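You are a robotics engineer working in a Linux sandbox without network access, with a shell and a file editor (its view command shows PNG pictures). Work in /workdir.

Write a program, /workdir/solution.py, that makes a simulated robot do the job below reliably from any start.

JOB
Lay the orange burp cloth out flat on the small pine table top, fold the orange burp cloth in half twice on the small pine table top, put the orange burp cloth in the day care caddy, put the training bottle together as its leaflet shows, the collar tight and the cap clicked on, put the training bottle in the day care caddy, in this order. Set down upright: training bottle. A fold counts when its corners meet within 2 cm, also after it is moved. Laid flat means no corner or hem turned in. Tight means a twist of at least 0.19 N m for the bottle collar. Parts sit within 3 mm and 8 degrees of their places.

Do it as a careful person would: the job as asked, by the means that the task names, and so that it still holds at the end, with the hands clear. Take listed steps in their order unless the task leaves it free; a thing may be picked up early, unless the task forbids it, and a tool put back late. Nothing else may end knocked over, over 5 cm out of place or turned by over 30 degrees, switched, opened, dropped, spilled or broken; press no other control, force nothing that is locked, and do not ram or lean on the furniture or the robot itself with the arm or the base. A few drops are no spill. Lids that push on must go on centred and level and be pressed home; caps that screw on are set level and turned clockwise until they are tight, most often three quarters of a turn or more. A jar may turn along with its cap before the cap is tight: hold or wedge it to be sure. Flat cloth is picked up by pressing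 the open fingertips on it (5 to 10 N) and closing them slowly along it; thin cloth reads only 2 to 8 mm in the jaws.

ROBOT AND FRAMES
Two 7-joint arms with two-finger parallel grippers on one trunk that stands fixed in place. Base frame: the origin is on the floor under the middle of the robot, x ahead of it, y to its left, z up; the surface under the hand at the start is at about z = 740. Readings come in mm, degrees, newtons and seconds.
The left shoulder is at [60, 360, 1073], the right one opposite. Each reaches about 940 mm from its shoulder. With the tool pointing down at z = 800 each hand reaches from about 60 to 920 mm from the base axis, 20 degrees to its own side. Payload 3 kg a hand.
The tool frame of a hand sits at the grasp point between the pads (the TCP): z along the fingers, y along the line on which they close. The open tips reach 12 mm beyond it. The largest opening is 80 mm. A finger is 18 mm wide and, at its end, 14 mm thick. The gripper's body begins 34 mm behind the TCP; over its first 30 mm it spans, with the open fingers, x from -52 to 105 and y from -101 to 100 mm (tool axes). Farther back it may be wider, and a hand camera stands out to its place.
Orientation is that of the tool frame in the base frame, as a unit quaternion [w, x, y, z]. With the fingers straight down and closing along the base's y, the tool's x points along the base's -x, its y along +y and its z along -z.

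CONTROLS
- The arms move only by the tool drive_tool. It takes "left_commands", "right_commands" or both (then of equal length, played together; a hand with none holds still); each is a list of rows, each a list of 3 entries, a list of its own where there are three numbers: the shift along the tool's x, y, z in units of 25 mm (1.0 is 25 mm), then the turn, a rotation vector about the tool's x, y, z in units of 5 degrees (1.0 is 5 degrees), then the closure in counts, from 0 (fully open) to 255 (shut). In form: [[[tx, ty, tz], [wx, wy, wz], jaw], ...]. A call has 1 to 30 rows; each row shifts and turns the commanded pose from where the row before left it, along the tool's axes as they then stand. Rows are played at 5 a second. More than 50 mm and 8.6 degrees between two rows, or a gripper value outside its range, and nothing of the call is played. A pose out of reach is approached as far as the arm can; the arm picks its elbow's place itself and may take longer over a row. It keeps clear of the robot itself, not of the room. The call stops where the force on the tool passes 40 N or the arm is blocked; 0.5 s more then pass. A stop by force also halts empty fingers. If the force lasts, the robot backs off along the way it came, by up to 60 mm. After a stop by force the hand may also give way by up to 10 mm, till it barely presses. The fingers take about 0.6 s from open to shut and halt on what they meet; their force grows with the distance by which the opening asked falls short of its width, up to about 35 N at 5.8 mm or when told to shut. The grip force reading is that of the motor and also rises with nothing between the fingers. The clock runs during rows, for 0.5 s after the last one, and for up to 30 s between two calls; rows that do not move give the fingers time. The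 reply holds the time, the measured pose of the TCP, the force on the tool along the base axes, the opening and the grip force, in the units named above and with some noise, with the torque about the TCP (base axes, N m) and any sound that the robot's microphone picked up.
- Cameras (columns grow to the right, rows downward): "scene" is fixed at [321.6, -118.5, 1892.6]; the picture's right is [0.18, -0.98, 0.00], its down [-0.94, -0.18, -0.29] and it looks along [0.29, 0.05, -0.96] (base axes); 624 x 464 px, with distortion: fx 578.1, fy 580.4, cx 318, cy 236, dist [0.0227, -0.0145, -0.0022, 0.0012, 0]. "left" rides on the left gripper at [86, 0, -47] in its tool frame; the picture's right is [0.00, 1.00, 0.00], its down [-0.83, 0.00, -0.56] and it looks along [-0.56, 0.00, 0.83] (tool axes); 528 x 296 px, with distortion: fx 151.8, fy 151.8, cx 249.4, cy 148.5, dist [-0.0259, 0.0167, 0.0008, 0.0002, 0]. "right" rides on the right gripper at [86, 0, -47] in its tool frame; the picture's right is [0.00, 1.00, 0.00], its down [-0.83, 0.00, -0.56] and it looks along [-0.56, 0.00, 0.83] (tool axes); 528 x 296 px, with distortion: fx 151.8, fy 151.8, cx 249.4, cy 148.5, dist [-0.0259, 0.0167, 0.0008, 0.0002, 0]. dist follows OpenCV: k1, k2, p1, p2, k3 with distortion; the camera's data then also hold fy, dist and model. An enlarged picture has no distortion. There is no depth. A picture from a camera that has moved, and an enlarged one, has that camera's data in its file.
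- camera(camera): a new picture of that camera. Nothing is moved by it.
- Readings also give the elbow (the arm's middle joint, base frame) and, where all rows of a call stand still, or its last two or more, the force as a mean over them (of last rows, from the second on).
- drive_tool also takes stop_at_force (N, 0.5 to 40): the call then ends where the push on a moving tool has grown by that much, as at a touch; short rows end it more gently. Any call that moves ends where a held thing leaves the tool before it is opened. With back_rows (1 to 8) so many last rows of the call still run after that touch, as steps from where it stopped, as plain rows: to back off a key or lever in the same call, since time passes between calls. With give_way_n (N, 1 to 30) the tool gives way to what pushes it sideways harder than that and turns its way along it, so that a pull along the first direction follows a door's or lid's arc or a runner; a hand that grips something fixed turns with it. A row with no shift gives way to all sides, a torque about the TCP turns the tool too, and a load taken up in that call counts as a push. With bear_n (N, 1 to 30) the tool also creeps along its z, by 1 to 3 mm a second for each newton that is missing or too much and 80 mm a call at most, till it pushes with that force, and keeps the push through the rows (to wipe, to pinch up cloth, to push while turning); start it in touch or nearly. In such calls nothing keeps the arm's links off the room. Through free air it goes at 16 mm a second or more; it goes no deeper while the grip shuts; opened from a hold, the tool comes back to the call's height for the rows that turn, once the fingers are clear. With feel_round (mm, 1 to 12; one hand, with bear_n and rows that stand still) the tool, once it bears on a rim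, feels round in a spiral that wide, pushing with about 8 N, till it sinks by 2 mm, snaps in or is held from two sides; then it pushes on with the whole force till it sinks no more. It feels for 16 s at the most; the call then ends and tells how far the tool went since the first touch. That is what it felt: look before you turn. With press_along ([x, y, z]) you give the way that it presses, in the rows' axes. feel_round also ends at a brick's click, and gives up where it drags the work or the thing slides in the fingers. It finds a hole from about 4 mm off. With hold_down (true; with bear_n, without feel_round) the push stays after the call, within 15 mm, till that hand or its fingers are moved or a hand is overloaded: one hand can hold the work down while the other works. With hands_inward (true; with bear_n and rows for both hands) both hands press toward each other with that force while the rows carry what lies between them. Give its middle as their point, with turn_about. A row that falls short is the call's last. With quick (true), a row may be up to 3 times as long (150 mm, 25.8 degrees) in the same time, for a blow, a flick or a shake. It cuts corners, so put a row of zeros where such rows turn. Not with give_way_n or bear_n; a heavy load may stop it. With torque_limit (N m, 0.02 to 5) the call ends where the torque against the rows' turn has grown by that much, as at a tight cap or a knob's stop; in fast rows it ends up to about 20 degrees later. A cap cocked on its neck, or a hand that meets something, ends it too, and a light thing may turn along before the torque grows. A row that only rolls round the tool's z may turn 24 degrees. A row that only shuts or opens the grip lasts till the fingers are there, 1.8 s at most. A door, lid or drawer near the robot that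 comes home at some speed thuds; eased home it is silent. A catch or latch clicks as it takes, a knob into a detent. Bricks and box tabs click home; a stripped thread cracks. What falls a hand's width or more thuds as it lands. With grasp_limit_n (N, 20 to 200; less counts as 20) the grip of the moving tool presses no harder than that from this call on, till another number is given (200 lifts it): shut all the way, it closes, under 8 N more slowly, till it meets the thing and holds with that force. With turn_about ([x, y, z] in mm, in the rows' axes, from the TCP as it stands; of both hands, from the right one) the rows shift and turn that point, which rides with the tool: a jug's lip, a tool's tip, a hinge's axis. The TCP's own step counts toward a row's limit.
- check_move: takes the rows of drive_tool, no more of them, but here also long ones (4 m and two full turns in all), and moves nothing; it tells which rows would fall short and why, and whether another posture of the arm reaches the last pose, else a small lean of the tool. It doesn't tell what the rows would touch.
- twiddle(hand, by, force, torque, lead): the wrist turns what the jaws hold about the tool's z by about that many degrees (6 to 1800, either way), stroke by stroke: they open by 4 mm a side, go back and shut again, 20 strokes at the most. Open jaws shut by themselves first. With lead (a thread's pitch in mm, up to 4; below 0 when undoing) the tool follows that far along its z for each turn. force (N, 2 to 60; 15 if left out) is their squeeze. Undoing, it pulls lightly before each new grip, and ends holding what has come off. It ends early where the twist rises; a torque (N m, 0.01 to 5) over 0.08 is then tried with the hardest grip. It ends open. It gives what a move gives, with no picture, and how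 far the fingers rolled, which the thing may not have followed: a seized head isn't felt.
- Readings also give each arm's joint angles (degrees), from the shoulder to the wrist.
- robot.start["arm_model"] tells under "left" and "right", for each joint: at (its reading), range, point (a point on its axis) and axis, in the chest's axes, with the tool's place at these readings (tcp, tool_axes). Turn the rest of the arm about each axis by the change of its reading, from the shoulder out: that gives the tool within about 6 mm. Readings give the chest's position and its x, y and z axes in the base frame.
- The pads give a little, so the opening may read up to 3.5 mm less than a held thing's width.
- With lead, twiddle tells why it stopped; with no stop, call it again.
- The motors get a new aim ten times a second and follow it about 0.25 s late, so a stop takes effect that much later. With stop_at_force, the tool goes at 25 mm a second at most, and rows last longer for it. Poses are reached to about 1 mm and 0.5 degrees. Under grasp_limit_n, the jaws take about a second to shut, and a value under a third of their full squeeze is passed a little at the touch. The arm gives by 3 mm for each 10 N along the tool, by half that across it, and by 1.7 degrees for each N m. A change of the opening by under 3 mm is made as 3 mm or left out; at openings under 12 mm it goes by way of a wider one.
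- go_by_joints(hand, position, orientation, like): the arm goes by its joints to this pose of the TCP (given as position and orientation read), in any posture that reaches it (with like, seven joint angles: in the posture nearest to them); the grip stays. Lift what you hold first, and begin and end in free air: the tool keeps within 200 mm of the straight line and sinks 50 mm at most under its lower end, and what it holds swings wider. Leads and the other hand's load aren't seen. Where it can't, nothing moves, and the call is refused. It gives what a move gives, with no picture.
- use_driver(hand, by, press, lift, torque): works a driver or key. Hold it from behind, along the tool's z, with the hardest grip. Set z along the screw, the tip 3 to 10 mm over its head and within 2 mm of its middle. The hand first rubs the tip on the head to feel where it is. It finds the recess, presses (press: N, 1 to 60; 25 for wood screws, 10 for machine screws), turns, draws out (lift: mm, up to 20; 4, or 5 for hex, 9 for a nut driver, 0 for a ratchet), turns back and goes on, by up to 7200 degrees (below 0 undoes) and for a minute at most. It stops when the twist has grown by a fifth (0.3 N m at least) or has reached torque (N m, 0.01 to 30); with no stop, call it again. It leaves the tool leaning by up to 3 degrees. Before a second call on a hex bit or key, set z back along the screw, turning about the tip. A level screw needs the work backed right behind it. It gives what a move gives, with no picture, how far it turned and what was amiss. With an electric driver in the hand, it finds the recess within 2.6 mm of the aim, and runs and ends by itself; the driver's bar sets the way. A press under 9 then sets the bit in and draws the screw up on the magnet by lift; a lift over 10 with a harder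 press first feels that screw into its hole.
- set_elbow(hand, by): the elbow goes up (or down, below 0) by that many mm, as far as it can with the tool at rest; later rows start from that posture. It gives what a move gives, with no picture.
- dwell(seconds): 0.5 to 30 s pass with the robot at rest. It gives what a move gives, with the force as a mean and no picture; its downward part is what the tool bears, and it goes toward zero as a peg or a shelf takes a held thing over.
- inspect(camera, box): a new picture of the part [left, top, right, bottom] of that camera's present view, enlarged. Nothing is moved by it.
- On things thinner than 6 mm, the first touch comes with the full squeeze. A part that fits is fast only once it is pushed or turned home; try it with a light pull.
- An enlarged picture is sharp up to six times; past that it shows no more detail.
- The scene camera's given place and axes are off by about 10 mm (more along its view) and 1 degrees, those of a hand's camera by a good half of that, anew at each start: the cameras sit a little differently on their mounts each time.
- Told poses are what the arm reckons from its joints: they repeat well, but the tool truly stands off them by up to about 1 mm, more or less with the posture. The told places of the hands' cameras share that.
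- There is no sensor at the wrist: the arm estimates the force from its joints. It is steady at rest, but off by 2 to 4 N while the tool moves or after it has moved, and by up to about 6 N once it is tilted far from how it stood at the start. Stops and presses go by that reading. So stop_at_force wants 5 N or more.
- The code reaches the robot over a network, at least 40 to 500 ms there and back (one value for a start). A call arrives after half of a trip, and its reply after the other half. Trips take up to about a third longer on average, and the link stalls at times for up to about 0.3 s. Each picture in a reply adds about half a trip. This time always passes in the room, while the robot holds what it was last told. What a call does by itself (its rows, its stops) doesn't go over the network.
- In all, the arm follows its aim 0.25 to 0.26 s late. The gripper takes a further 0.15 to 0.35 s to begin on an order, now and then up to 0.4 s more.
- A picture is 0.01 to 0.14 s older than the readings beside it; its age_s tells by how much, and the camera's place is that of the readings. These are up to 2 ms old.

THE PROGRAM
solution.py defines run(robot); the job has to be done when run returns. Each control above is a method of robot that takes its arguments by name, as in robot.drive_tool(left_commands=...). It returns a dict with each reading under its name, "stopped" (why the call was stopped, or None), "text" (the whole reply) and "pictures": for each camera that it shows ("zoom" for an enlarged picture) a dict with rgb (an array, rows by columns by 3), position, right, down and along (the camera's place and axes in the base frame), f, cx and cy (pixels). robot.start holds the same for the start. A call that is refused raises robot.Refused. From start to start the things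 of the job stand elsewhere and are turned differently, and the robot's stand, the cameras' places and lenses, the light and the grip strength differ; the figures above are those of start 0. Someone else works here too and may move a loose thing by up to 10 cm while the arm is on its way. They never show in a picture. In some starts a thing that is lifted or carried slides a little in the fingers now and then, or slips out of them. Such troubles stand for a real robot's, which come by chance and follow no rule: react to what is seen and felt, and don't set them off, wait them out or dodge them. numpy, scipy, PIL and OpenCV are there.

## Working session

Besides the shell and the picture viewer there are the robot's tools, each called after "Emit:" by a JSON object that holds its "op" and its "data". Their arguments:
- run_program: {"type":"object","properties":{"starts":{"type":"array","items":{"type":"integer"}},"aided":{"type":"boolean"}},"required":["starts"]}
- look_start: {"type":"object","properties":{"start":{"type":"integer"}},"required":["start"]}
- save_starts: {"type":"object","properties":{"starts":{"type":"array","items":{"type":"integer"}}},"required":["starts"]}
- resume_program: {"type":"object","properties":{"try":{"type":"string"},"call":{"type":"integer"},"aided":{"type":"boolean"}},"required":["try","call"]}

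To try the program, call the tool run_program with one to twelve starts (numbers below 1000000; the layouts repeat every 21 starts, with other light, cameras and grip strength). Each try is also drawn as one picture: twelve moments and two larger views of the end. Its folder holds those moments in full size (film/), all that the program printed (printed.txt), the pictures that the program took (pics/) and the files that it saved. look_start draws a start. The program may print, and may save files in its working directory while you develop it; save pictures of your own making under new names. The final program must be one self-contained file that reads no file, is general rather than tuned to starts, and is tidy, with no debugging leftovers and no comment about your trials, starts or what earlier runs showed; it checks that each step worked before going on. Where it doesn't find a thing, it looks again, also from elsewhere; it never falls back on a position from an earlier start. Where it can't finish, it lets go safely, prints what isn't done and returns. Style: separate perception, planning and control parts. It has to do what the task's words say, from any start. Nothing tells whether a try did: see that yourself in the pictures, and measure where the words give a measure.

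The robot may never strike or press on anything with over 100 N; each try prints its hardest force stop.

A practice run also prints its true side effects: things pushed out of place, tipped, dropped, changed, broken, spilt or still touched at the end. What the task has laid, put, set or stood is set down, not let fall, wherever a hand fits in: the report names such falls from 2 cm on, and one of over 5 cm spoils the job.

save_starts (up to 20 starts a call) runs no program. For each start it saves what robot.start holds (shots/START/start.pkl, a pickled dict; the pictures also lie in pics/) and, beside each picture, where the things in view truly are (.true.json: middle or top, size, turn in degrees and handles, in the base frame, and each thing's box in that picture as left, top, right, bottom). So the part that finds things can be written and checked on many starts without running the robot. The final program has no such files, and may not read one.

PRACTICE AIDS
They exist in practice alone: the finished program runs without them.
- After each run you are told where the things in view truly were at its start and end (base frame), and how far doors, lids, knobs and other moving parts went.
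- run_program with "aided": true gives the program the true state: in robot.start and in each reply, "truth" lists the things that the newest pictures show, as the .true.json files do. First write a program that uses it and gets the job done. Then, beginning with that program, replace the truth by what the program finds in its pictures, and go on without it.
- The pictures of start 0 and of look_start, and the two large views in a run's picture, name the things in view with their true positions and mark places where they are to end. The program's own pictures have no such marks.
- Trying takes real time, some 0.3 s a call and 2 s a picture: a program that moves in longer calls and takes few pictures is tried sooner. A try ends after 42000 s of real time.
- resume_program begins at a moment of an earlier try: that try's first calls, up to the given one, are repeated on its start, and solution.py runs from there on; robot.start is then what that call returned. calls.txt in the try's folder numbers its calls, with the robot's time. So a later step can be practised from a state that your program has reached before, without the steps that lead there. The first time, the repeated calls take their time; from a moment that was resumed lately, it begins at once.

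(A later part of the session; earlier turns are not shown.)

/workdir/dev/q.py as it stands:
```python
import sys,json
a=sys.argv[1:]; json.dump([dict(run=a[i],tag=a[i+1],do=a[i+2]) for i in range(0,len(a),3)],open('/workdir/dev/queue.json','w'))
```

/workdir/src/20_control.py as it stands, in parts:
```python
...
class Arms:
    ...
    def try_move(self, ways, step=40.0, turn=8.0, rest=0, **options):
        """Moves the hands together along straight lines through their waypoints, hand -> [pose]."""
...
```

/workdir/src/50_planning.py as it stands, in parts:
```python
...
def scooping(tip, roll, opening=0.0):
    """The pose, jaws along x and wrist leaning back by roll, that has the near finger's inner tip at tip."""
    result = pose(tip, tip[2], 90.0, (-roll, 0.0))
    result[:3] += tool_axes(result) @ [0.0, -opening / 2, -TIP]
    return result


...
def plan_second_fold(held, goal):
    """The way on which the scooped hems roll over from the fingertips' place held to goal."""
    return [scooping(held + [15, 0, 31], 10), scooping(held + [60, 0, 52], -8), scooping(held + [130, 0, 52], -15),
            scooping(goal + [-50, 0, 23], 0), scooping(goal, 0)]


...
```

```bash
cd /workdir && grep -E "^14[56]" dev/results.txt | cut -c1-150; python -c "
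from PIL import Image
a,b=Image.open('view/264.png'),Image.open('view/252.png'); W=Image.new('RGB',(1800,1360)); W.paste(a,(0,0)); W.paste(b,(0,680)); W.resize((1350,1020)).save('view/a.png')"
```

```text
145 1 [ 354.4 -126.4  760.9] 2.40 34.40 TRUE [[711,-174,742],[712,-172,741],[348,-168,763],[342,-177,768]] top 771 0.51 gaps [2, 12, 371]
145 2 [ 418.8 -126.9  802.5] 2.10 35.10 TRUE [[709,-174,742],[710,-172,741],[419,-168,808],[420,-178,815]] top 815 0.45 gaps [2, 12, 299]
145 3 [ 594.  -128.2  797.1] 2.10 35.00 TRUE [[709,-174,742],[710,-172,741],[594,-169,803],[594,-180,809]] top 809 0.31 gaps [2, 13, 135]
145 4 [ 687.9 -130.1  767.6] 2.40 35.10 TRUE [[717,-174,742],[718,-172,741],[690,-171,773],[691,-181,780]] top 784 0.26 gaps [2, 12, 48]
145 5 [ 687.4 -130.3  767.3] 50.40 0.00 TRUE [[717,-174,741],[718,-172,741],[708,-173,757],[716,-181,762]] top 762 0.27 gaps [2, 12, 23]
145 6 [ 735.1 -129.9  766.9] 50.40 0.00 TRUE [[717,-174,741],[718,-172,741],[711,-175,744],[721,-183,743]] top 759 0.27 gaps [2, 13, 13]
146 1 [ 354.  -114.9  758.5] 2.10 42.90 TRUE [[708,-179,742],[709,-177,741],[335,-157,752],[336,-165,762]] top 767 0.51 gaps [2, 13, 375]
146 2 [ 417.8 -116.3  806.4] 2.10 43.00 TRUE [[707,-179,742],[707,-177,741],[413,-164,812],[417,-171,817]] top 818 0.44 gaps [2, 9, 303]
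146 3 [ 592.5 -117.5  795.9] 2.10 43.50 TRUE [[707,-179,742],[707,-177,741],[589,-165,800],[593,-171,806]] top 806 0.31 gaps [2, 9, 132]
146 4 [ 686.9 -118.4  768.3] 2.10 43.20 TRUE [[715,-180,742],[715,-178,741],[680,-166,774],[695,-172,779]] top 779 0.26 gaps [2, 17, 50]
146 5 [ 687.1 -118.8  767.9] 50.00 0.10 TRUE [[715,-180,742],[715,-178,741],[709,-170,753],[718,-173,756]] top 760 0.27 gaps [2, 10, 16]
146 6 [ 735.4 -118.7  768.1] 50.00 0.00 TRUE [[715,-180,742],[715,-178,741],[710,-170,746],[720,-174,744]] top 756 0.27 gaps [2, 11, 12]
```

View /workdir/view/a.png

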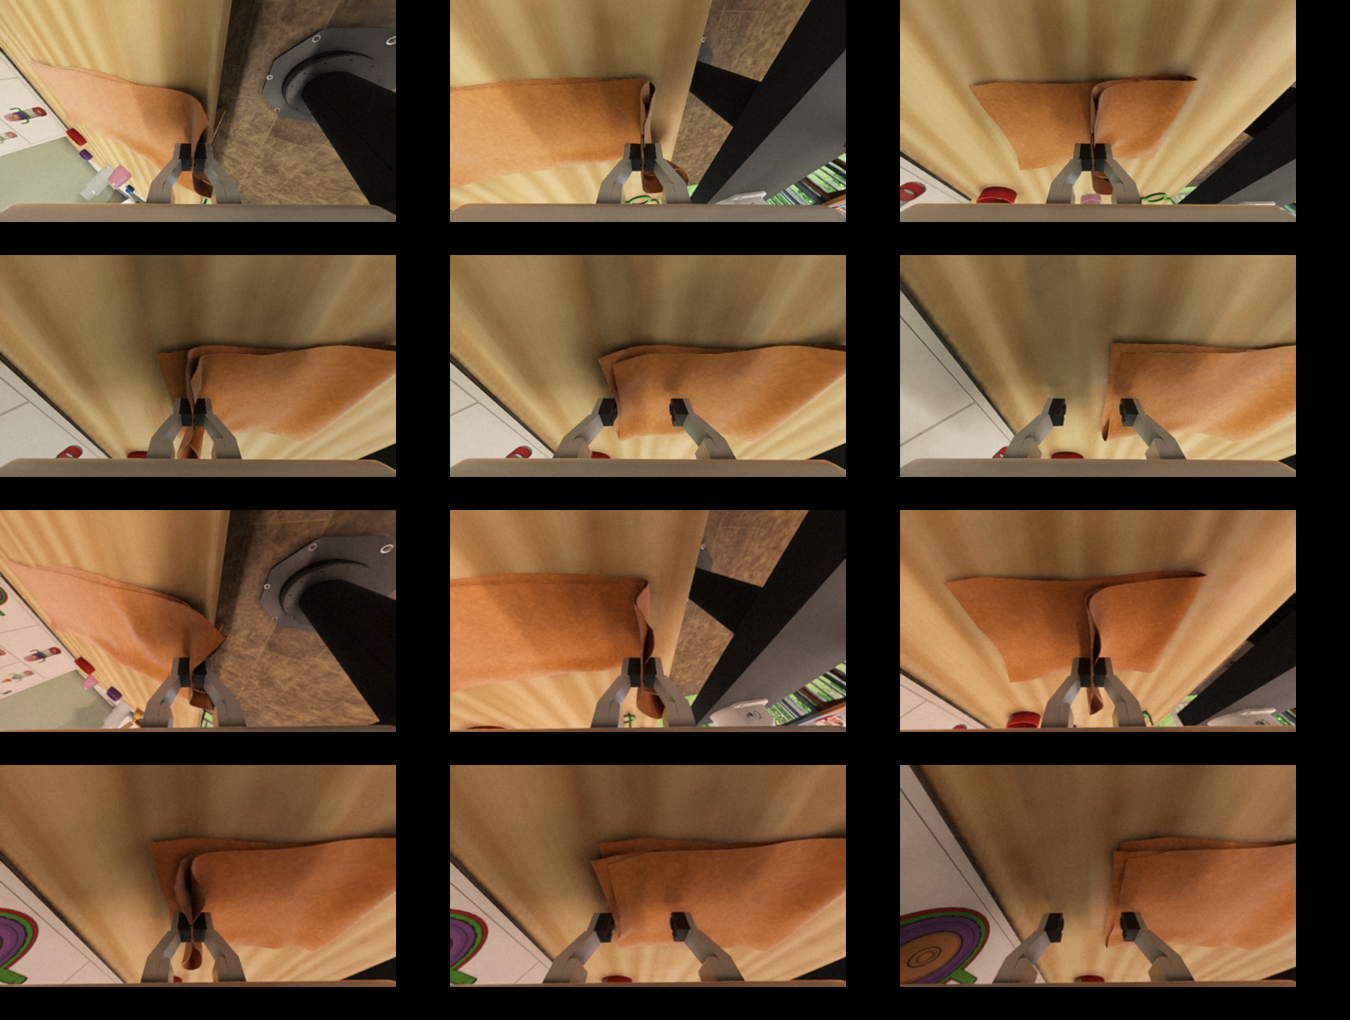

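```bash
cd /workdir && cat > dev/paths.txt <<'E'
a.asked_opening[RIGHT]=0
def low():
    R.camera(camera='right'); return np.array(R.truth['orange burp cloth']['own_corners'])[:2,:2].mean(0)
way=plan_second_fold(held,held); a.try_move({RIGHT:way[:2]},step=16.,turn=7.)
PS={'P0':[(-200,41,-15),(-50,23,0)],'P1':[(-200,41,-15),(-35,45,0)],'P2':[(-200,55,-15),(-120,75,-8),(-40,60,0)],'P3':[(-200,60,-15),(-130,100,-8),(-80,90,0),(-25,40,0)],'P4':[(-200,41,-15),(-50,30,-20)]}
for name,step in [('P0',16),('P1',16),('P2',16),('P3',16),('P0',7),('P4',16),('P0',16),('P1',16),('P2',16),('P3',16)]:
    L=low(); G=np.array([L[0]-24,L[1]+48,756.])
    a.try_move({RIGHT:[scooping(G+[x,0,z],r) for x,z,r in PS[name]+[(0,0,0)]]},step=step,turn=7.); M=low()
    C=np.array(R.truth['orange burp cloth']['own_corners'])
    res(name,step,'from',L,'slid',M-L,'top y',C[2:,1]-M[1])
    a.try_move({RIGHT:[scooping(G+[x,0,z],r) for x,z,r in [(-50,70,0),(-150,120,0),(-230,90,0)]]+[way[1]]},step=16.,turn=7.)
E
python dev/q.py 142_start264 fold1 "held=np.array([358,-126.6,745.])
$(cat dev/paths.txt)" 142_start252 fold1 "held=np.array([357.5,-115.4,745.])
$(cat dev/paths.txt)"
```

```text
(no output)
```

Emit:
{"op": "resume_program", "data": {"try": "142_start264", "call": 270, "aided": true}}

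```text
start 264: the program ran to its end; ended at 560 s after 43 calls; force stops 0; side effects: burp cloth is still touched; picture: runs/147_start264/film.png
truly, at the start (base frame, mm): orange burp cloth middle [585.0, -121.0, 751.0], its own corners [[493.0, -222.0, 741.0], [731.0, -282.0, 746.0], [679.0, -16.0, 741.0], [439.0, 41.0, 742.0]], 61% lying open; small pine table top top [710.0, -132.0, 740.0], turned 90.0 degrees; day caddy top [570.0, -445.0, 744.0], turned -90.0 degrees; training bottle middle [559.0, 125.0, 789.0], turned -122.0 degrees; name band middle [785.0, 65.0, 749.0], turned -173.0 degrees; handle ring middle [436.0, 135.0, 757.0], turned 164.0 degrees; air vent middle [631.0, 283.0, 751.0], turned -68.0 degrees; bottle nipple middle [504.0, 237.0, 758.0], turned 50.0 degrees; bottle collar middle [869.0, 213.0, 752.0], turned -157.0 degrees; travel cap middle [679.0, 85.0, 761.0], turned 44.0 degrees; day care caddy middle [570.0, -445.0, 770.0], turned -90.0 degrees; chocolate chip blondie middle [610.0, 433.0, 754.0], turned -93.0 degrees; lemon bar middle [500.0, 433.0, 754.0], turned -89.0 degrees
truly, at the end (base frame, mm): orange burp cloth middle [555.0, -115.0, 750.0], its own corners [[742.0, -173.0, 742.0], [742.0, -171.0, 741.0], [421.0, -166.0, 813.0], [421.0, -178.0, 819.0]], 46% lying open; small pine table top top [710.0, -132.0, 740.0], turned 90.0 degrees; day caddy top [570.0, -445.0, 744.0], turned -90.0 degrees; training bottle middle [704.0, 212.0, 789.0], turned -120.0 degrees; name band middle [785.0, 65.0, 749.0], turned -173.0 degrees; handle ring middle [414.0, 160.0, 757.0], turned 166.0 degrees; air vent middle [631.0, 283.0, 751.0], turned -68.0 degrees; bottle nipple middle [504.0, 237.0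, 758.0], turned 50.0 degrees; bottle collar middle [869.0, 213.0, 752.0], turned -157.0 degrees; travel cap middle [592.0, 130.0, 761.0], turned 45.0 degrees; lemon bar middle [500.0, 433.0, 754.0], turned -89.0 degrees; day care caddy middle [570.0, -445.0, 770.0], turned -90.0 degrees; fudge brownie middle [500.0, 508.0, 754.0], turned -87.0 degrees; small baking sheet middle [555.0, 470.0, 746.0], turned -90.0 degrees; chocolate chip blondie middle [610.0, 433.0, 754.0], turned -93.0 degrees; raspberry bar middle [610.0, 508.0, 754.0], turned -91.0 degrees
```

Emit:
{"op": "resume_program", "data": {"try": "142_start252", "call": 240, "aided": true}}

```text
start 252: the program ran to its end; ended at 465 s after 43 calls; force stops 0; side effects: burp cloth is still touched; picture: runs/148_start252/film.png
truly, at the start (base frame, mm): orange burp cloth middle [529.0, -68.0, 751.0], its own corners [[441.0, -174.0, 741.0], [679.0, -225.0, 745.0], [620.0, 39.0, 741.0], [379.0, 89.0, 742.0]], 60% lying open; small pine table top top [710.0, -82.0, 740.0], turned 90.0 degrees; day caddy top [570.0, -395.0, 744.0], turned -90.0 degrees; training bottle middle [588.0, 118.0, 789.0], turned 34.0 degrees; name band middle [740.0, 122.0, 749.0], turned 53.0 degrees; handle ring middle [458.0, 172.0, 757.0], turned 69.0 degrees; air vent middle [418.0, 339.0, 751.0], turned -42.0 degrees; bottle nipple middle [567.0, 296.0, 758.0], turned 58.0 degrees; bottle collar middle [659.0, 233.0, 752.0], turned 110.0 degrees; travel cap middle [829.0, 279.0, 761.0], turned -152.0 degrees; day care caddy middle [570.0, -395.0, 770.0], turned -90.0 degrees; chocolate chip blondie middle [610.0, 483.0, 754.0], turned -93.0 degrees; lemon bar middle [500.0, 483.0, 754.0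], turned -89.0 degrees; small baking sheet middle [555.0, 520.0, 746.0], turned -90.0 degrees
truly, at the end (base frame, mm): orange burp cloth middle [556.0, -118.0, 749.0], its own corners [[740.0, -188.0, 742.0], [740.0, -186.0, 741.0], [404.0, -161.0, 813.0], [406.0, -167.0, 818.0]], 46% lying open; small pine table top top [710.0, -82.0, 740.0], turned 90.0 degrees; day caddy top [570.0, -395.0, 744.0], turned -90.0 degrees; training bottle middle [656.0, 341.0, 789.0], turned 37.0 degrees; name band middle [740.0, 122.0, 749.0], turned 53.0 degrees; handle ring middle [456.0, 212.0, 757.0], turned 74.0 degrees; air vent middle [418.0, 339.0, 751.0], turned -42.0 degrees; bottle nipple middle [567.0, 296.0, 758.0], turned 58.0 degrees; bottle collar middle [659.0, 233.0, 752.0], turned 110.0 degrees; travel cap middle [829.0, 279.0, 761.0], turned -152.0 degrees; day care caddy middle [570.0, -395.0, 770.0], turned -90.0 degrees; lemon bar middle [500.0, 483.0, 754.0], turned -89.0 degrees; fudge brownie middle [500.0, 558.0, 754.0], turned -87.0 degrees; small baking sheet middle [555.0, 520.0, 746.0], turned -90.0 degrees; chocolate chip blondie middle [610.0, 483.0, 754.0], turned -93.0 degrees; raspberry bar middle [610.0, 558.0, 754.0], turned -91.0 degrees
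```

```bash
cd /workdir && grep -E "^14[78]" dev/results.txt | cut -c1-150
```

```text
147 P0 16 from [ 710.5 -173. ] slid [10.  0.] top y [ 7. -4.]
147 P1 16 from [ 721.5 -173. ] slid [0.5 0. ] top y [10.  0.]
147 P2 16 from [ 722. -173.] slid [0. 0.] top y [ 7. -4.]
147 P3 16 from [ 722. -173.] slid [0. 0.] top y [ 8. -2.]
147 P0 7 from [ 721.5 -173. ] slid [8.5 0. ] top y [ 7. -4.]
147 P4 16 from [ 729.5 -172.5] slid [6.5 0.5] top y [ 7. -4.]
147 P0 16 from [ 736.  -171.5] slid [6.5 0. ] top y [10.5 -0.5]
147 P1 16 from [ 742.  -171.5] slid [1. 0.] top y [ 7.5 -3.5]
147 P2 16 from [ 743.  -171.5] slid [0. 0.] top y [ 8.5 -3.5]
147 P3 16 from [ 743. -172.] slid [0. 0.] top y [ 9. -3.]
148 P0 16 from [ 707. -178.] slid [12.  0.] top y [ 0. -6.]
148 P1 16 from [ 719. -179.] slid [0. 0.] top y [ 0. -6.]
148 P2 16 from [ 719. -179.] slid [0. 0.] top y [-1. -6.]
148 P3 16 from [ 719. -179.] slid [0. 0.] top y [-2. -8.]
148 P0 7 from [ 719. -179.] slid [ 8. -1.] top y [ 1. -5.]
148 P4 16 from [ 727. -180.] slid [ 6.5 -2. ] top y [ 2. -4.]
148 P0 16 from [ 733.  -182.5] slid [11.  -1.5] top y [ 2. -4.]
148 P1 16 from [ 741. -186.] slid [0. 0.] top y [ 0. -5.]
148 P2 16 from [ 741.  -186.5] slid [0. 0.] top y [ 1.5 -4.5]
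148 P3 16 from [ 740.5 -186.5] slid [-0.5 -0.5] top y [ 2. -4.]
```

```bash
cd /workdir; ls; wc -l src/*.py; cat src/10_base.py src/20_control.py
```

```text
data
dev
pics
runs
shots
solution.py
src
start0
view
   120 src/10_base.py
   106 src/20_control.py
   227 src/30_vision.py
   343 src/40_things.py
   447 src/50_planning.py
   193 src/60_station.py
   231 src/70_cloth.py
   414 src/80_bottle.py
    31 src/90_run.py
  2112 total
"""Fold the burp cloth, assemble the training bottle and pack both into the day care caddy.

Millimetres, degrees and newtons in the base frame throughout. A hand's pose is the vector
(x, y, z, yaw, lean_x, lean_y): the fingers point down, are turned by yaw about the vertical,
and the wrist then leans toward (lean_x, lean_y) by that vector's length.
"""
from contextlib import suppress
from dataclasses import dataclass, replace
from functools import cached_property, partial
from itertools import combinations, islice, product, takewhile

import cv2
import numpy as np
from scipy import ndimage, optimize
from scipy.spatial.transform import Rotation

LEFT, RIGHT = "left", "right"
OTHER = {LEFT: RIGHT, RIGHT: LEFT}
TABLE_Z = 740.0
TIP = 12.0
FULL_OPENING = 80.0
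SHOULDER = {LEFT: np.array([60.0, 360.0, 1073.0]), RIGHT: np.array([60.0, -360.0, 1073.0])}
CAMERA_ON_TOOL = np.array([86.0, 0.0, -47.0])
CAMERA_AXES = np.array([[0.0, 1.0, 0.0], [-0.827, 0.0, -0.562], [-0.562, 0.0, 0.827]])
TCP_IN_CAMERA = np.array([0.0, 44.7, 87.2])
PADS_IN_CAMERA, PAD_SPACING = np.array([-0.3, 42.2, 85.9]), 87.6
BEYOND_FINGERS, WHOLE_PICTURE = 0.26, 2.0


class Trouble(Exception):
    """A step did not have its intended effect."""


class Dropped(Trouble):
    """What a hand held has slipped out of it."""


# ======================================================================================
# Geometry
# ======================================================================================

def unit(vector):
    return np.asarray(vector, float) / np.linalg.norm(vector)


def heading(angle):
    return np.array([np.cos(np.radians(angle)), np.sin(np.radians(angle))])


def bearing(vector):
    return np.degrees(np.arctan2(vector[1], vector[0]))


def wrap(angle, around=0.0, period=360.0):
    return (angle - around + period / 2) % period - period / 2 + around


def turned(points, angle):
    """Level points (..., 2) turned about the origin."""
    cos, sin = heading(angle)
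    return np.asarray(points, float) @ np.array([[cos, sin], [-sin, cos]])


def pose(xy, z, yaw=0.0, lean=(0.0, 0.0)):
    return np.array([xy[0], xy[1], z, yaw, lean[0], lean[1]], float)


def shifted(start, dx=0.0, dy=0.0, dz=0.0):
    return start + np.array([dx, dy, dz, 0.0, 0.0, 0.0])


def at_height(start, z):
    return shifted(start, dz=z - start[2])


def leaning(lean):
    return Rotation.from_rotvec([-lean[1], lean[0], 0.0], degrees=True).as_matrix()


def tool_axes(hand_pose):
    """The tool's x, y and z axes as columns."""
    turn = Rotation.from_euler("z", hand_pose[3], degrees=True).as_matrix()
    return leaning(hand_pose[4:6]) @ turn @ np.diag([-1.0, 1.0, -1.0])


def middle_yaw(hand, xy):
    """The middle of the wrist's range of turn when the hand is over xy."""
    return bearing(np.asarray(xy)[:2] - SHOULDER[hand][:2]) + (45.0 if hand == RIGHT else -45.0)


def pose_from_reading(hand, position, quaternion):
    axes = Rotation.from_quat(np.roll(quaternion, -1)).as_matrix()
    up = -axes[:, 2]
    lean = np.degrees(np.arctan2(np.hypot(up[0], up[1]), up[2])) * heading(bearing(up))
    yaw = bearing(-(leaning(lean).T @ axes)[:, 0])
    return pose(position, position[2], wrap(yaw, middle_yaw(hand, position)), lean)


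def camera_over(target, distance, yaw, tilt):
    """The pose that puts the hand camera straight over target, the tool tilted to bring it into view."""
    result = pose(target, 0.0, yaw, tilt * heading(yaw))
    result[:3] = np.asarray(target, float) + [0.0, 0.0, distance] - tool_axes(result) @ CAMERA_ON_TOOL
    return result


def tool_points(model, angles):
    """The TCP and a point on each of the tool's axes, in the chest's frame, at these joint angles."""
    points = np.vstack([model["tcp"], model["tcp"] + 100 * np.array(model["tool_axes"])])
    for angle, at, axis, point in reversed(list(zip(angles, model["at"], model["axis"], model["point"]))):
        points = Rotation.from_rotvec(np.multiply(axis, angle - at), degrees=True).apply(points - point) + point
    return points


def twisted_posture(model, angles, twist):
    """The joint angles that keep the tool in place and have the third joint as near to twist as they can."""
    low, high = np.transpose(model["range"])
    start = tool_points(model, angles)
    guess = np.clip(angles + (twist - angles[2]) * np.array([-1, 0, 1, 0, 0, 0, 0]), low + 3, high - 3)
    return optimize.least_squares(lambda trial: np.r_[(tool_points(model, trial) - start).ravel(), trial[2] - twist],
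                                  guess, bounds=(low + 2, high - 2)).x.tolist()


# ======================================================================================
# Control
# ======================================================================================

class Arms:
    """Drives the hands through poses and keeps the latest readings."""

    ROWS_PER_CALL = 30

    def __init__(self, robot):
        self.robot = robot
        self.readings = dict(robot.start)
        self.asked_opening = {LEFT: FULL_OPENING, RIGHT: FULL_OPENING}

    def pose(self, hand):
        return pose_from_reading(hand, self.readings[hand + "_position"], self.readings[hand + "_orientation"])

    def opening(self, hand):
        return self.readings[hand + "_width"]

    @staticmethod
    def command(shift, turn, opening):
        return [(np.asarray(shift) / 25).tolist(), (np.asarray(turn) / 5).tolist(),
                float(np.clip(255 * (1 - opening / FULL_OPENING), 0, 255))]

    def drive(self, steps, **options):
        """Plays steps, hand -> [(shift, turn, opening)] in the tool's axes; returns why it stopped, or None."""
        for first in range(0, len(next(iter(steps.values()))), self.ROWS_PER_CALL):
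            commands = {}
            for hand, rows in steps.items():
                rows = rows[first:first + self.ROWS_PER_CALL]
                commands[hand + "_commands"] = [self.command(*row) for row in rows]
                self.asked_opening[hand] = rows[-1][2]
            self.readings.update(self.robot.drive_tool(**commands, **options))
            if "left the tool" in (self.readings["stopped"] or ""):
                raise Dropped("something slipped out of a hand")
            if self.readings["stopped"]:
                return self.readings["stopped"]
        return None

    def steps_along(self, hand, track, openings=None):
        track = [self.pose(hand), *track]
        axes = [tool_axes(p) for p in track]
        return [(axes[i].T @ (track[i + 1][:3] - track[i][:3]),
                 Rotation.from_matrix(axes[i].T @ axes[i + 1]).as_rotvec(degrees=True),
                 self.asked_opening[hand] if openings is None else openings[i])
                for i in range(len(track) - 1)]

    def can_follow(self, hand, track):
        track = track[::-(1 + (len(track) - 1) // self.ROWS_PER_CALL)][::-1]
        rows = [self.command(*step) for step in self.steps_along(hand, track)]
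        return "fall short" not in self.robot.check_move(**{hand + "_commands": rows})["text"]

    def follow(self, tracks, openings=None, **options):
        """Plays one row for each pose of the tracks, hand -> [pose]."""
        return self.drive({hand: self.steps_along(hand, track, openings) for hand, track in tracks.items()}, **options)

    def try_move(self, ways, step=40.0, turn=8.0, rest=0, **options):
        """Moves the hands together along straight lines through their waypoints, hand -> [pose]."""
        tracks = {hand: [self.pose(hand)] for hand in ways}
        for goals in zip(*ways.values()):
            changes = [goal - track[-1] for goal, track in zip(goals, tracks.values())]
            count = int(np.ceil(max(max(np.linalg.norm(c[:3]) / step, (abs(c[3]) + np.hypot(*c[4:])) / turn, 1)
                                    for c in changes)))
            for change, track in zip(changes, tracks.values()):
                track.extend([track[-1] + change * i / count for i in range(1, count + 1)])
        return self.follow({hand: track[1:] + track[-1:] * rest for hand, track in tracks.items()}, **options)

    def is_at(self, goals, tolerance):
        misses = [self.pose(hand) - goal for hand, goal in goals.items()]
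        return all(np.linalg.norm(miss[:3]) < tolerance and np.linalg.norm(miss[3:]) < tolerance + 1 for miss in misses)

    def move_together(self, goals, step=40.0, tolerance=3.0, **options):
        """Moves the hands straight to their goals, hand -> pose; raises Trouble if they stay well short of them."""
        for attempt in range(3):
            damping = 0.4 if attempt and self.is_at(goals, 4.0) else 0.0
            ways = {hand: [goal + damping * (self.pose(hand) - goal)] for hand, goal in goals.items()}
            stopped = self.try_move(ways, step, **options)
            if self.is_at(goals, tolerance) or (stopped and "reach" not in stopped):
                break
        if not self.is_at(goals, 4.0):
            raise Trouble(f"a hand did not get where it was sent ({stopped or 'out of reach'})")

    def move(self, hand, goal, step=40.0, **options):
        self.move_together({hand: goal}, step, **options)

    def take_posture(self, hand, readings, like):
        """Goes to the pose of these readings in the posture nearest to like, if the arm can."""
        with suppress(self.robot.Refused):
            self.readings.update(self.robot.go_by_joints(hand=hand, position=readings[hand + "_position"],
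                                                         orientation=readings[hand + "_orientation"], like=like))

    def straighten(self, hand, twist=-5.0):
        """Undoes, high in the air, the twist that the upper arm gathers and that swings the elbow out."""
        angles = self.readings[hand + "_joint angles"]
        if self.pose(hand)[2] > 930 and abs(angles[2] - twist) > 8:
            self.take_posture(hand, self.readings, twisted_posture(self.robot.start["arm_model"][hand], angles, twist))

    def hold(self, hands, rows, **options):
        """Rows that stand still, e.g. to let a press build up."""
        return self.drive({h: [((0, 0, 0), (0, 0, 0), self.asked_opening[h])] * rows for h in hands}, **options)

    def set_opening(self, hands, opening, rows=1, **options):
        return self.drive({h: [((0, 0, 0), (0, 0, 0), opening)] * rows for h in hands}, **options)
```

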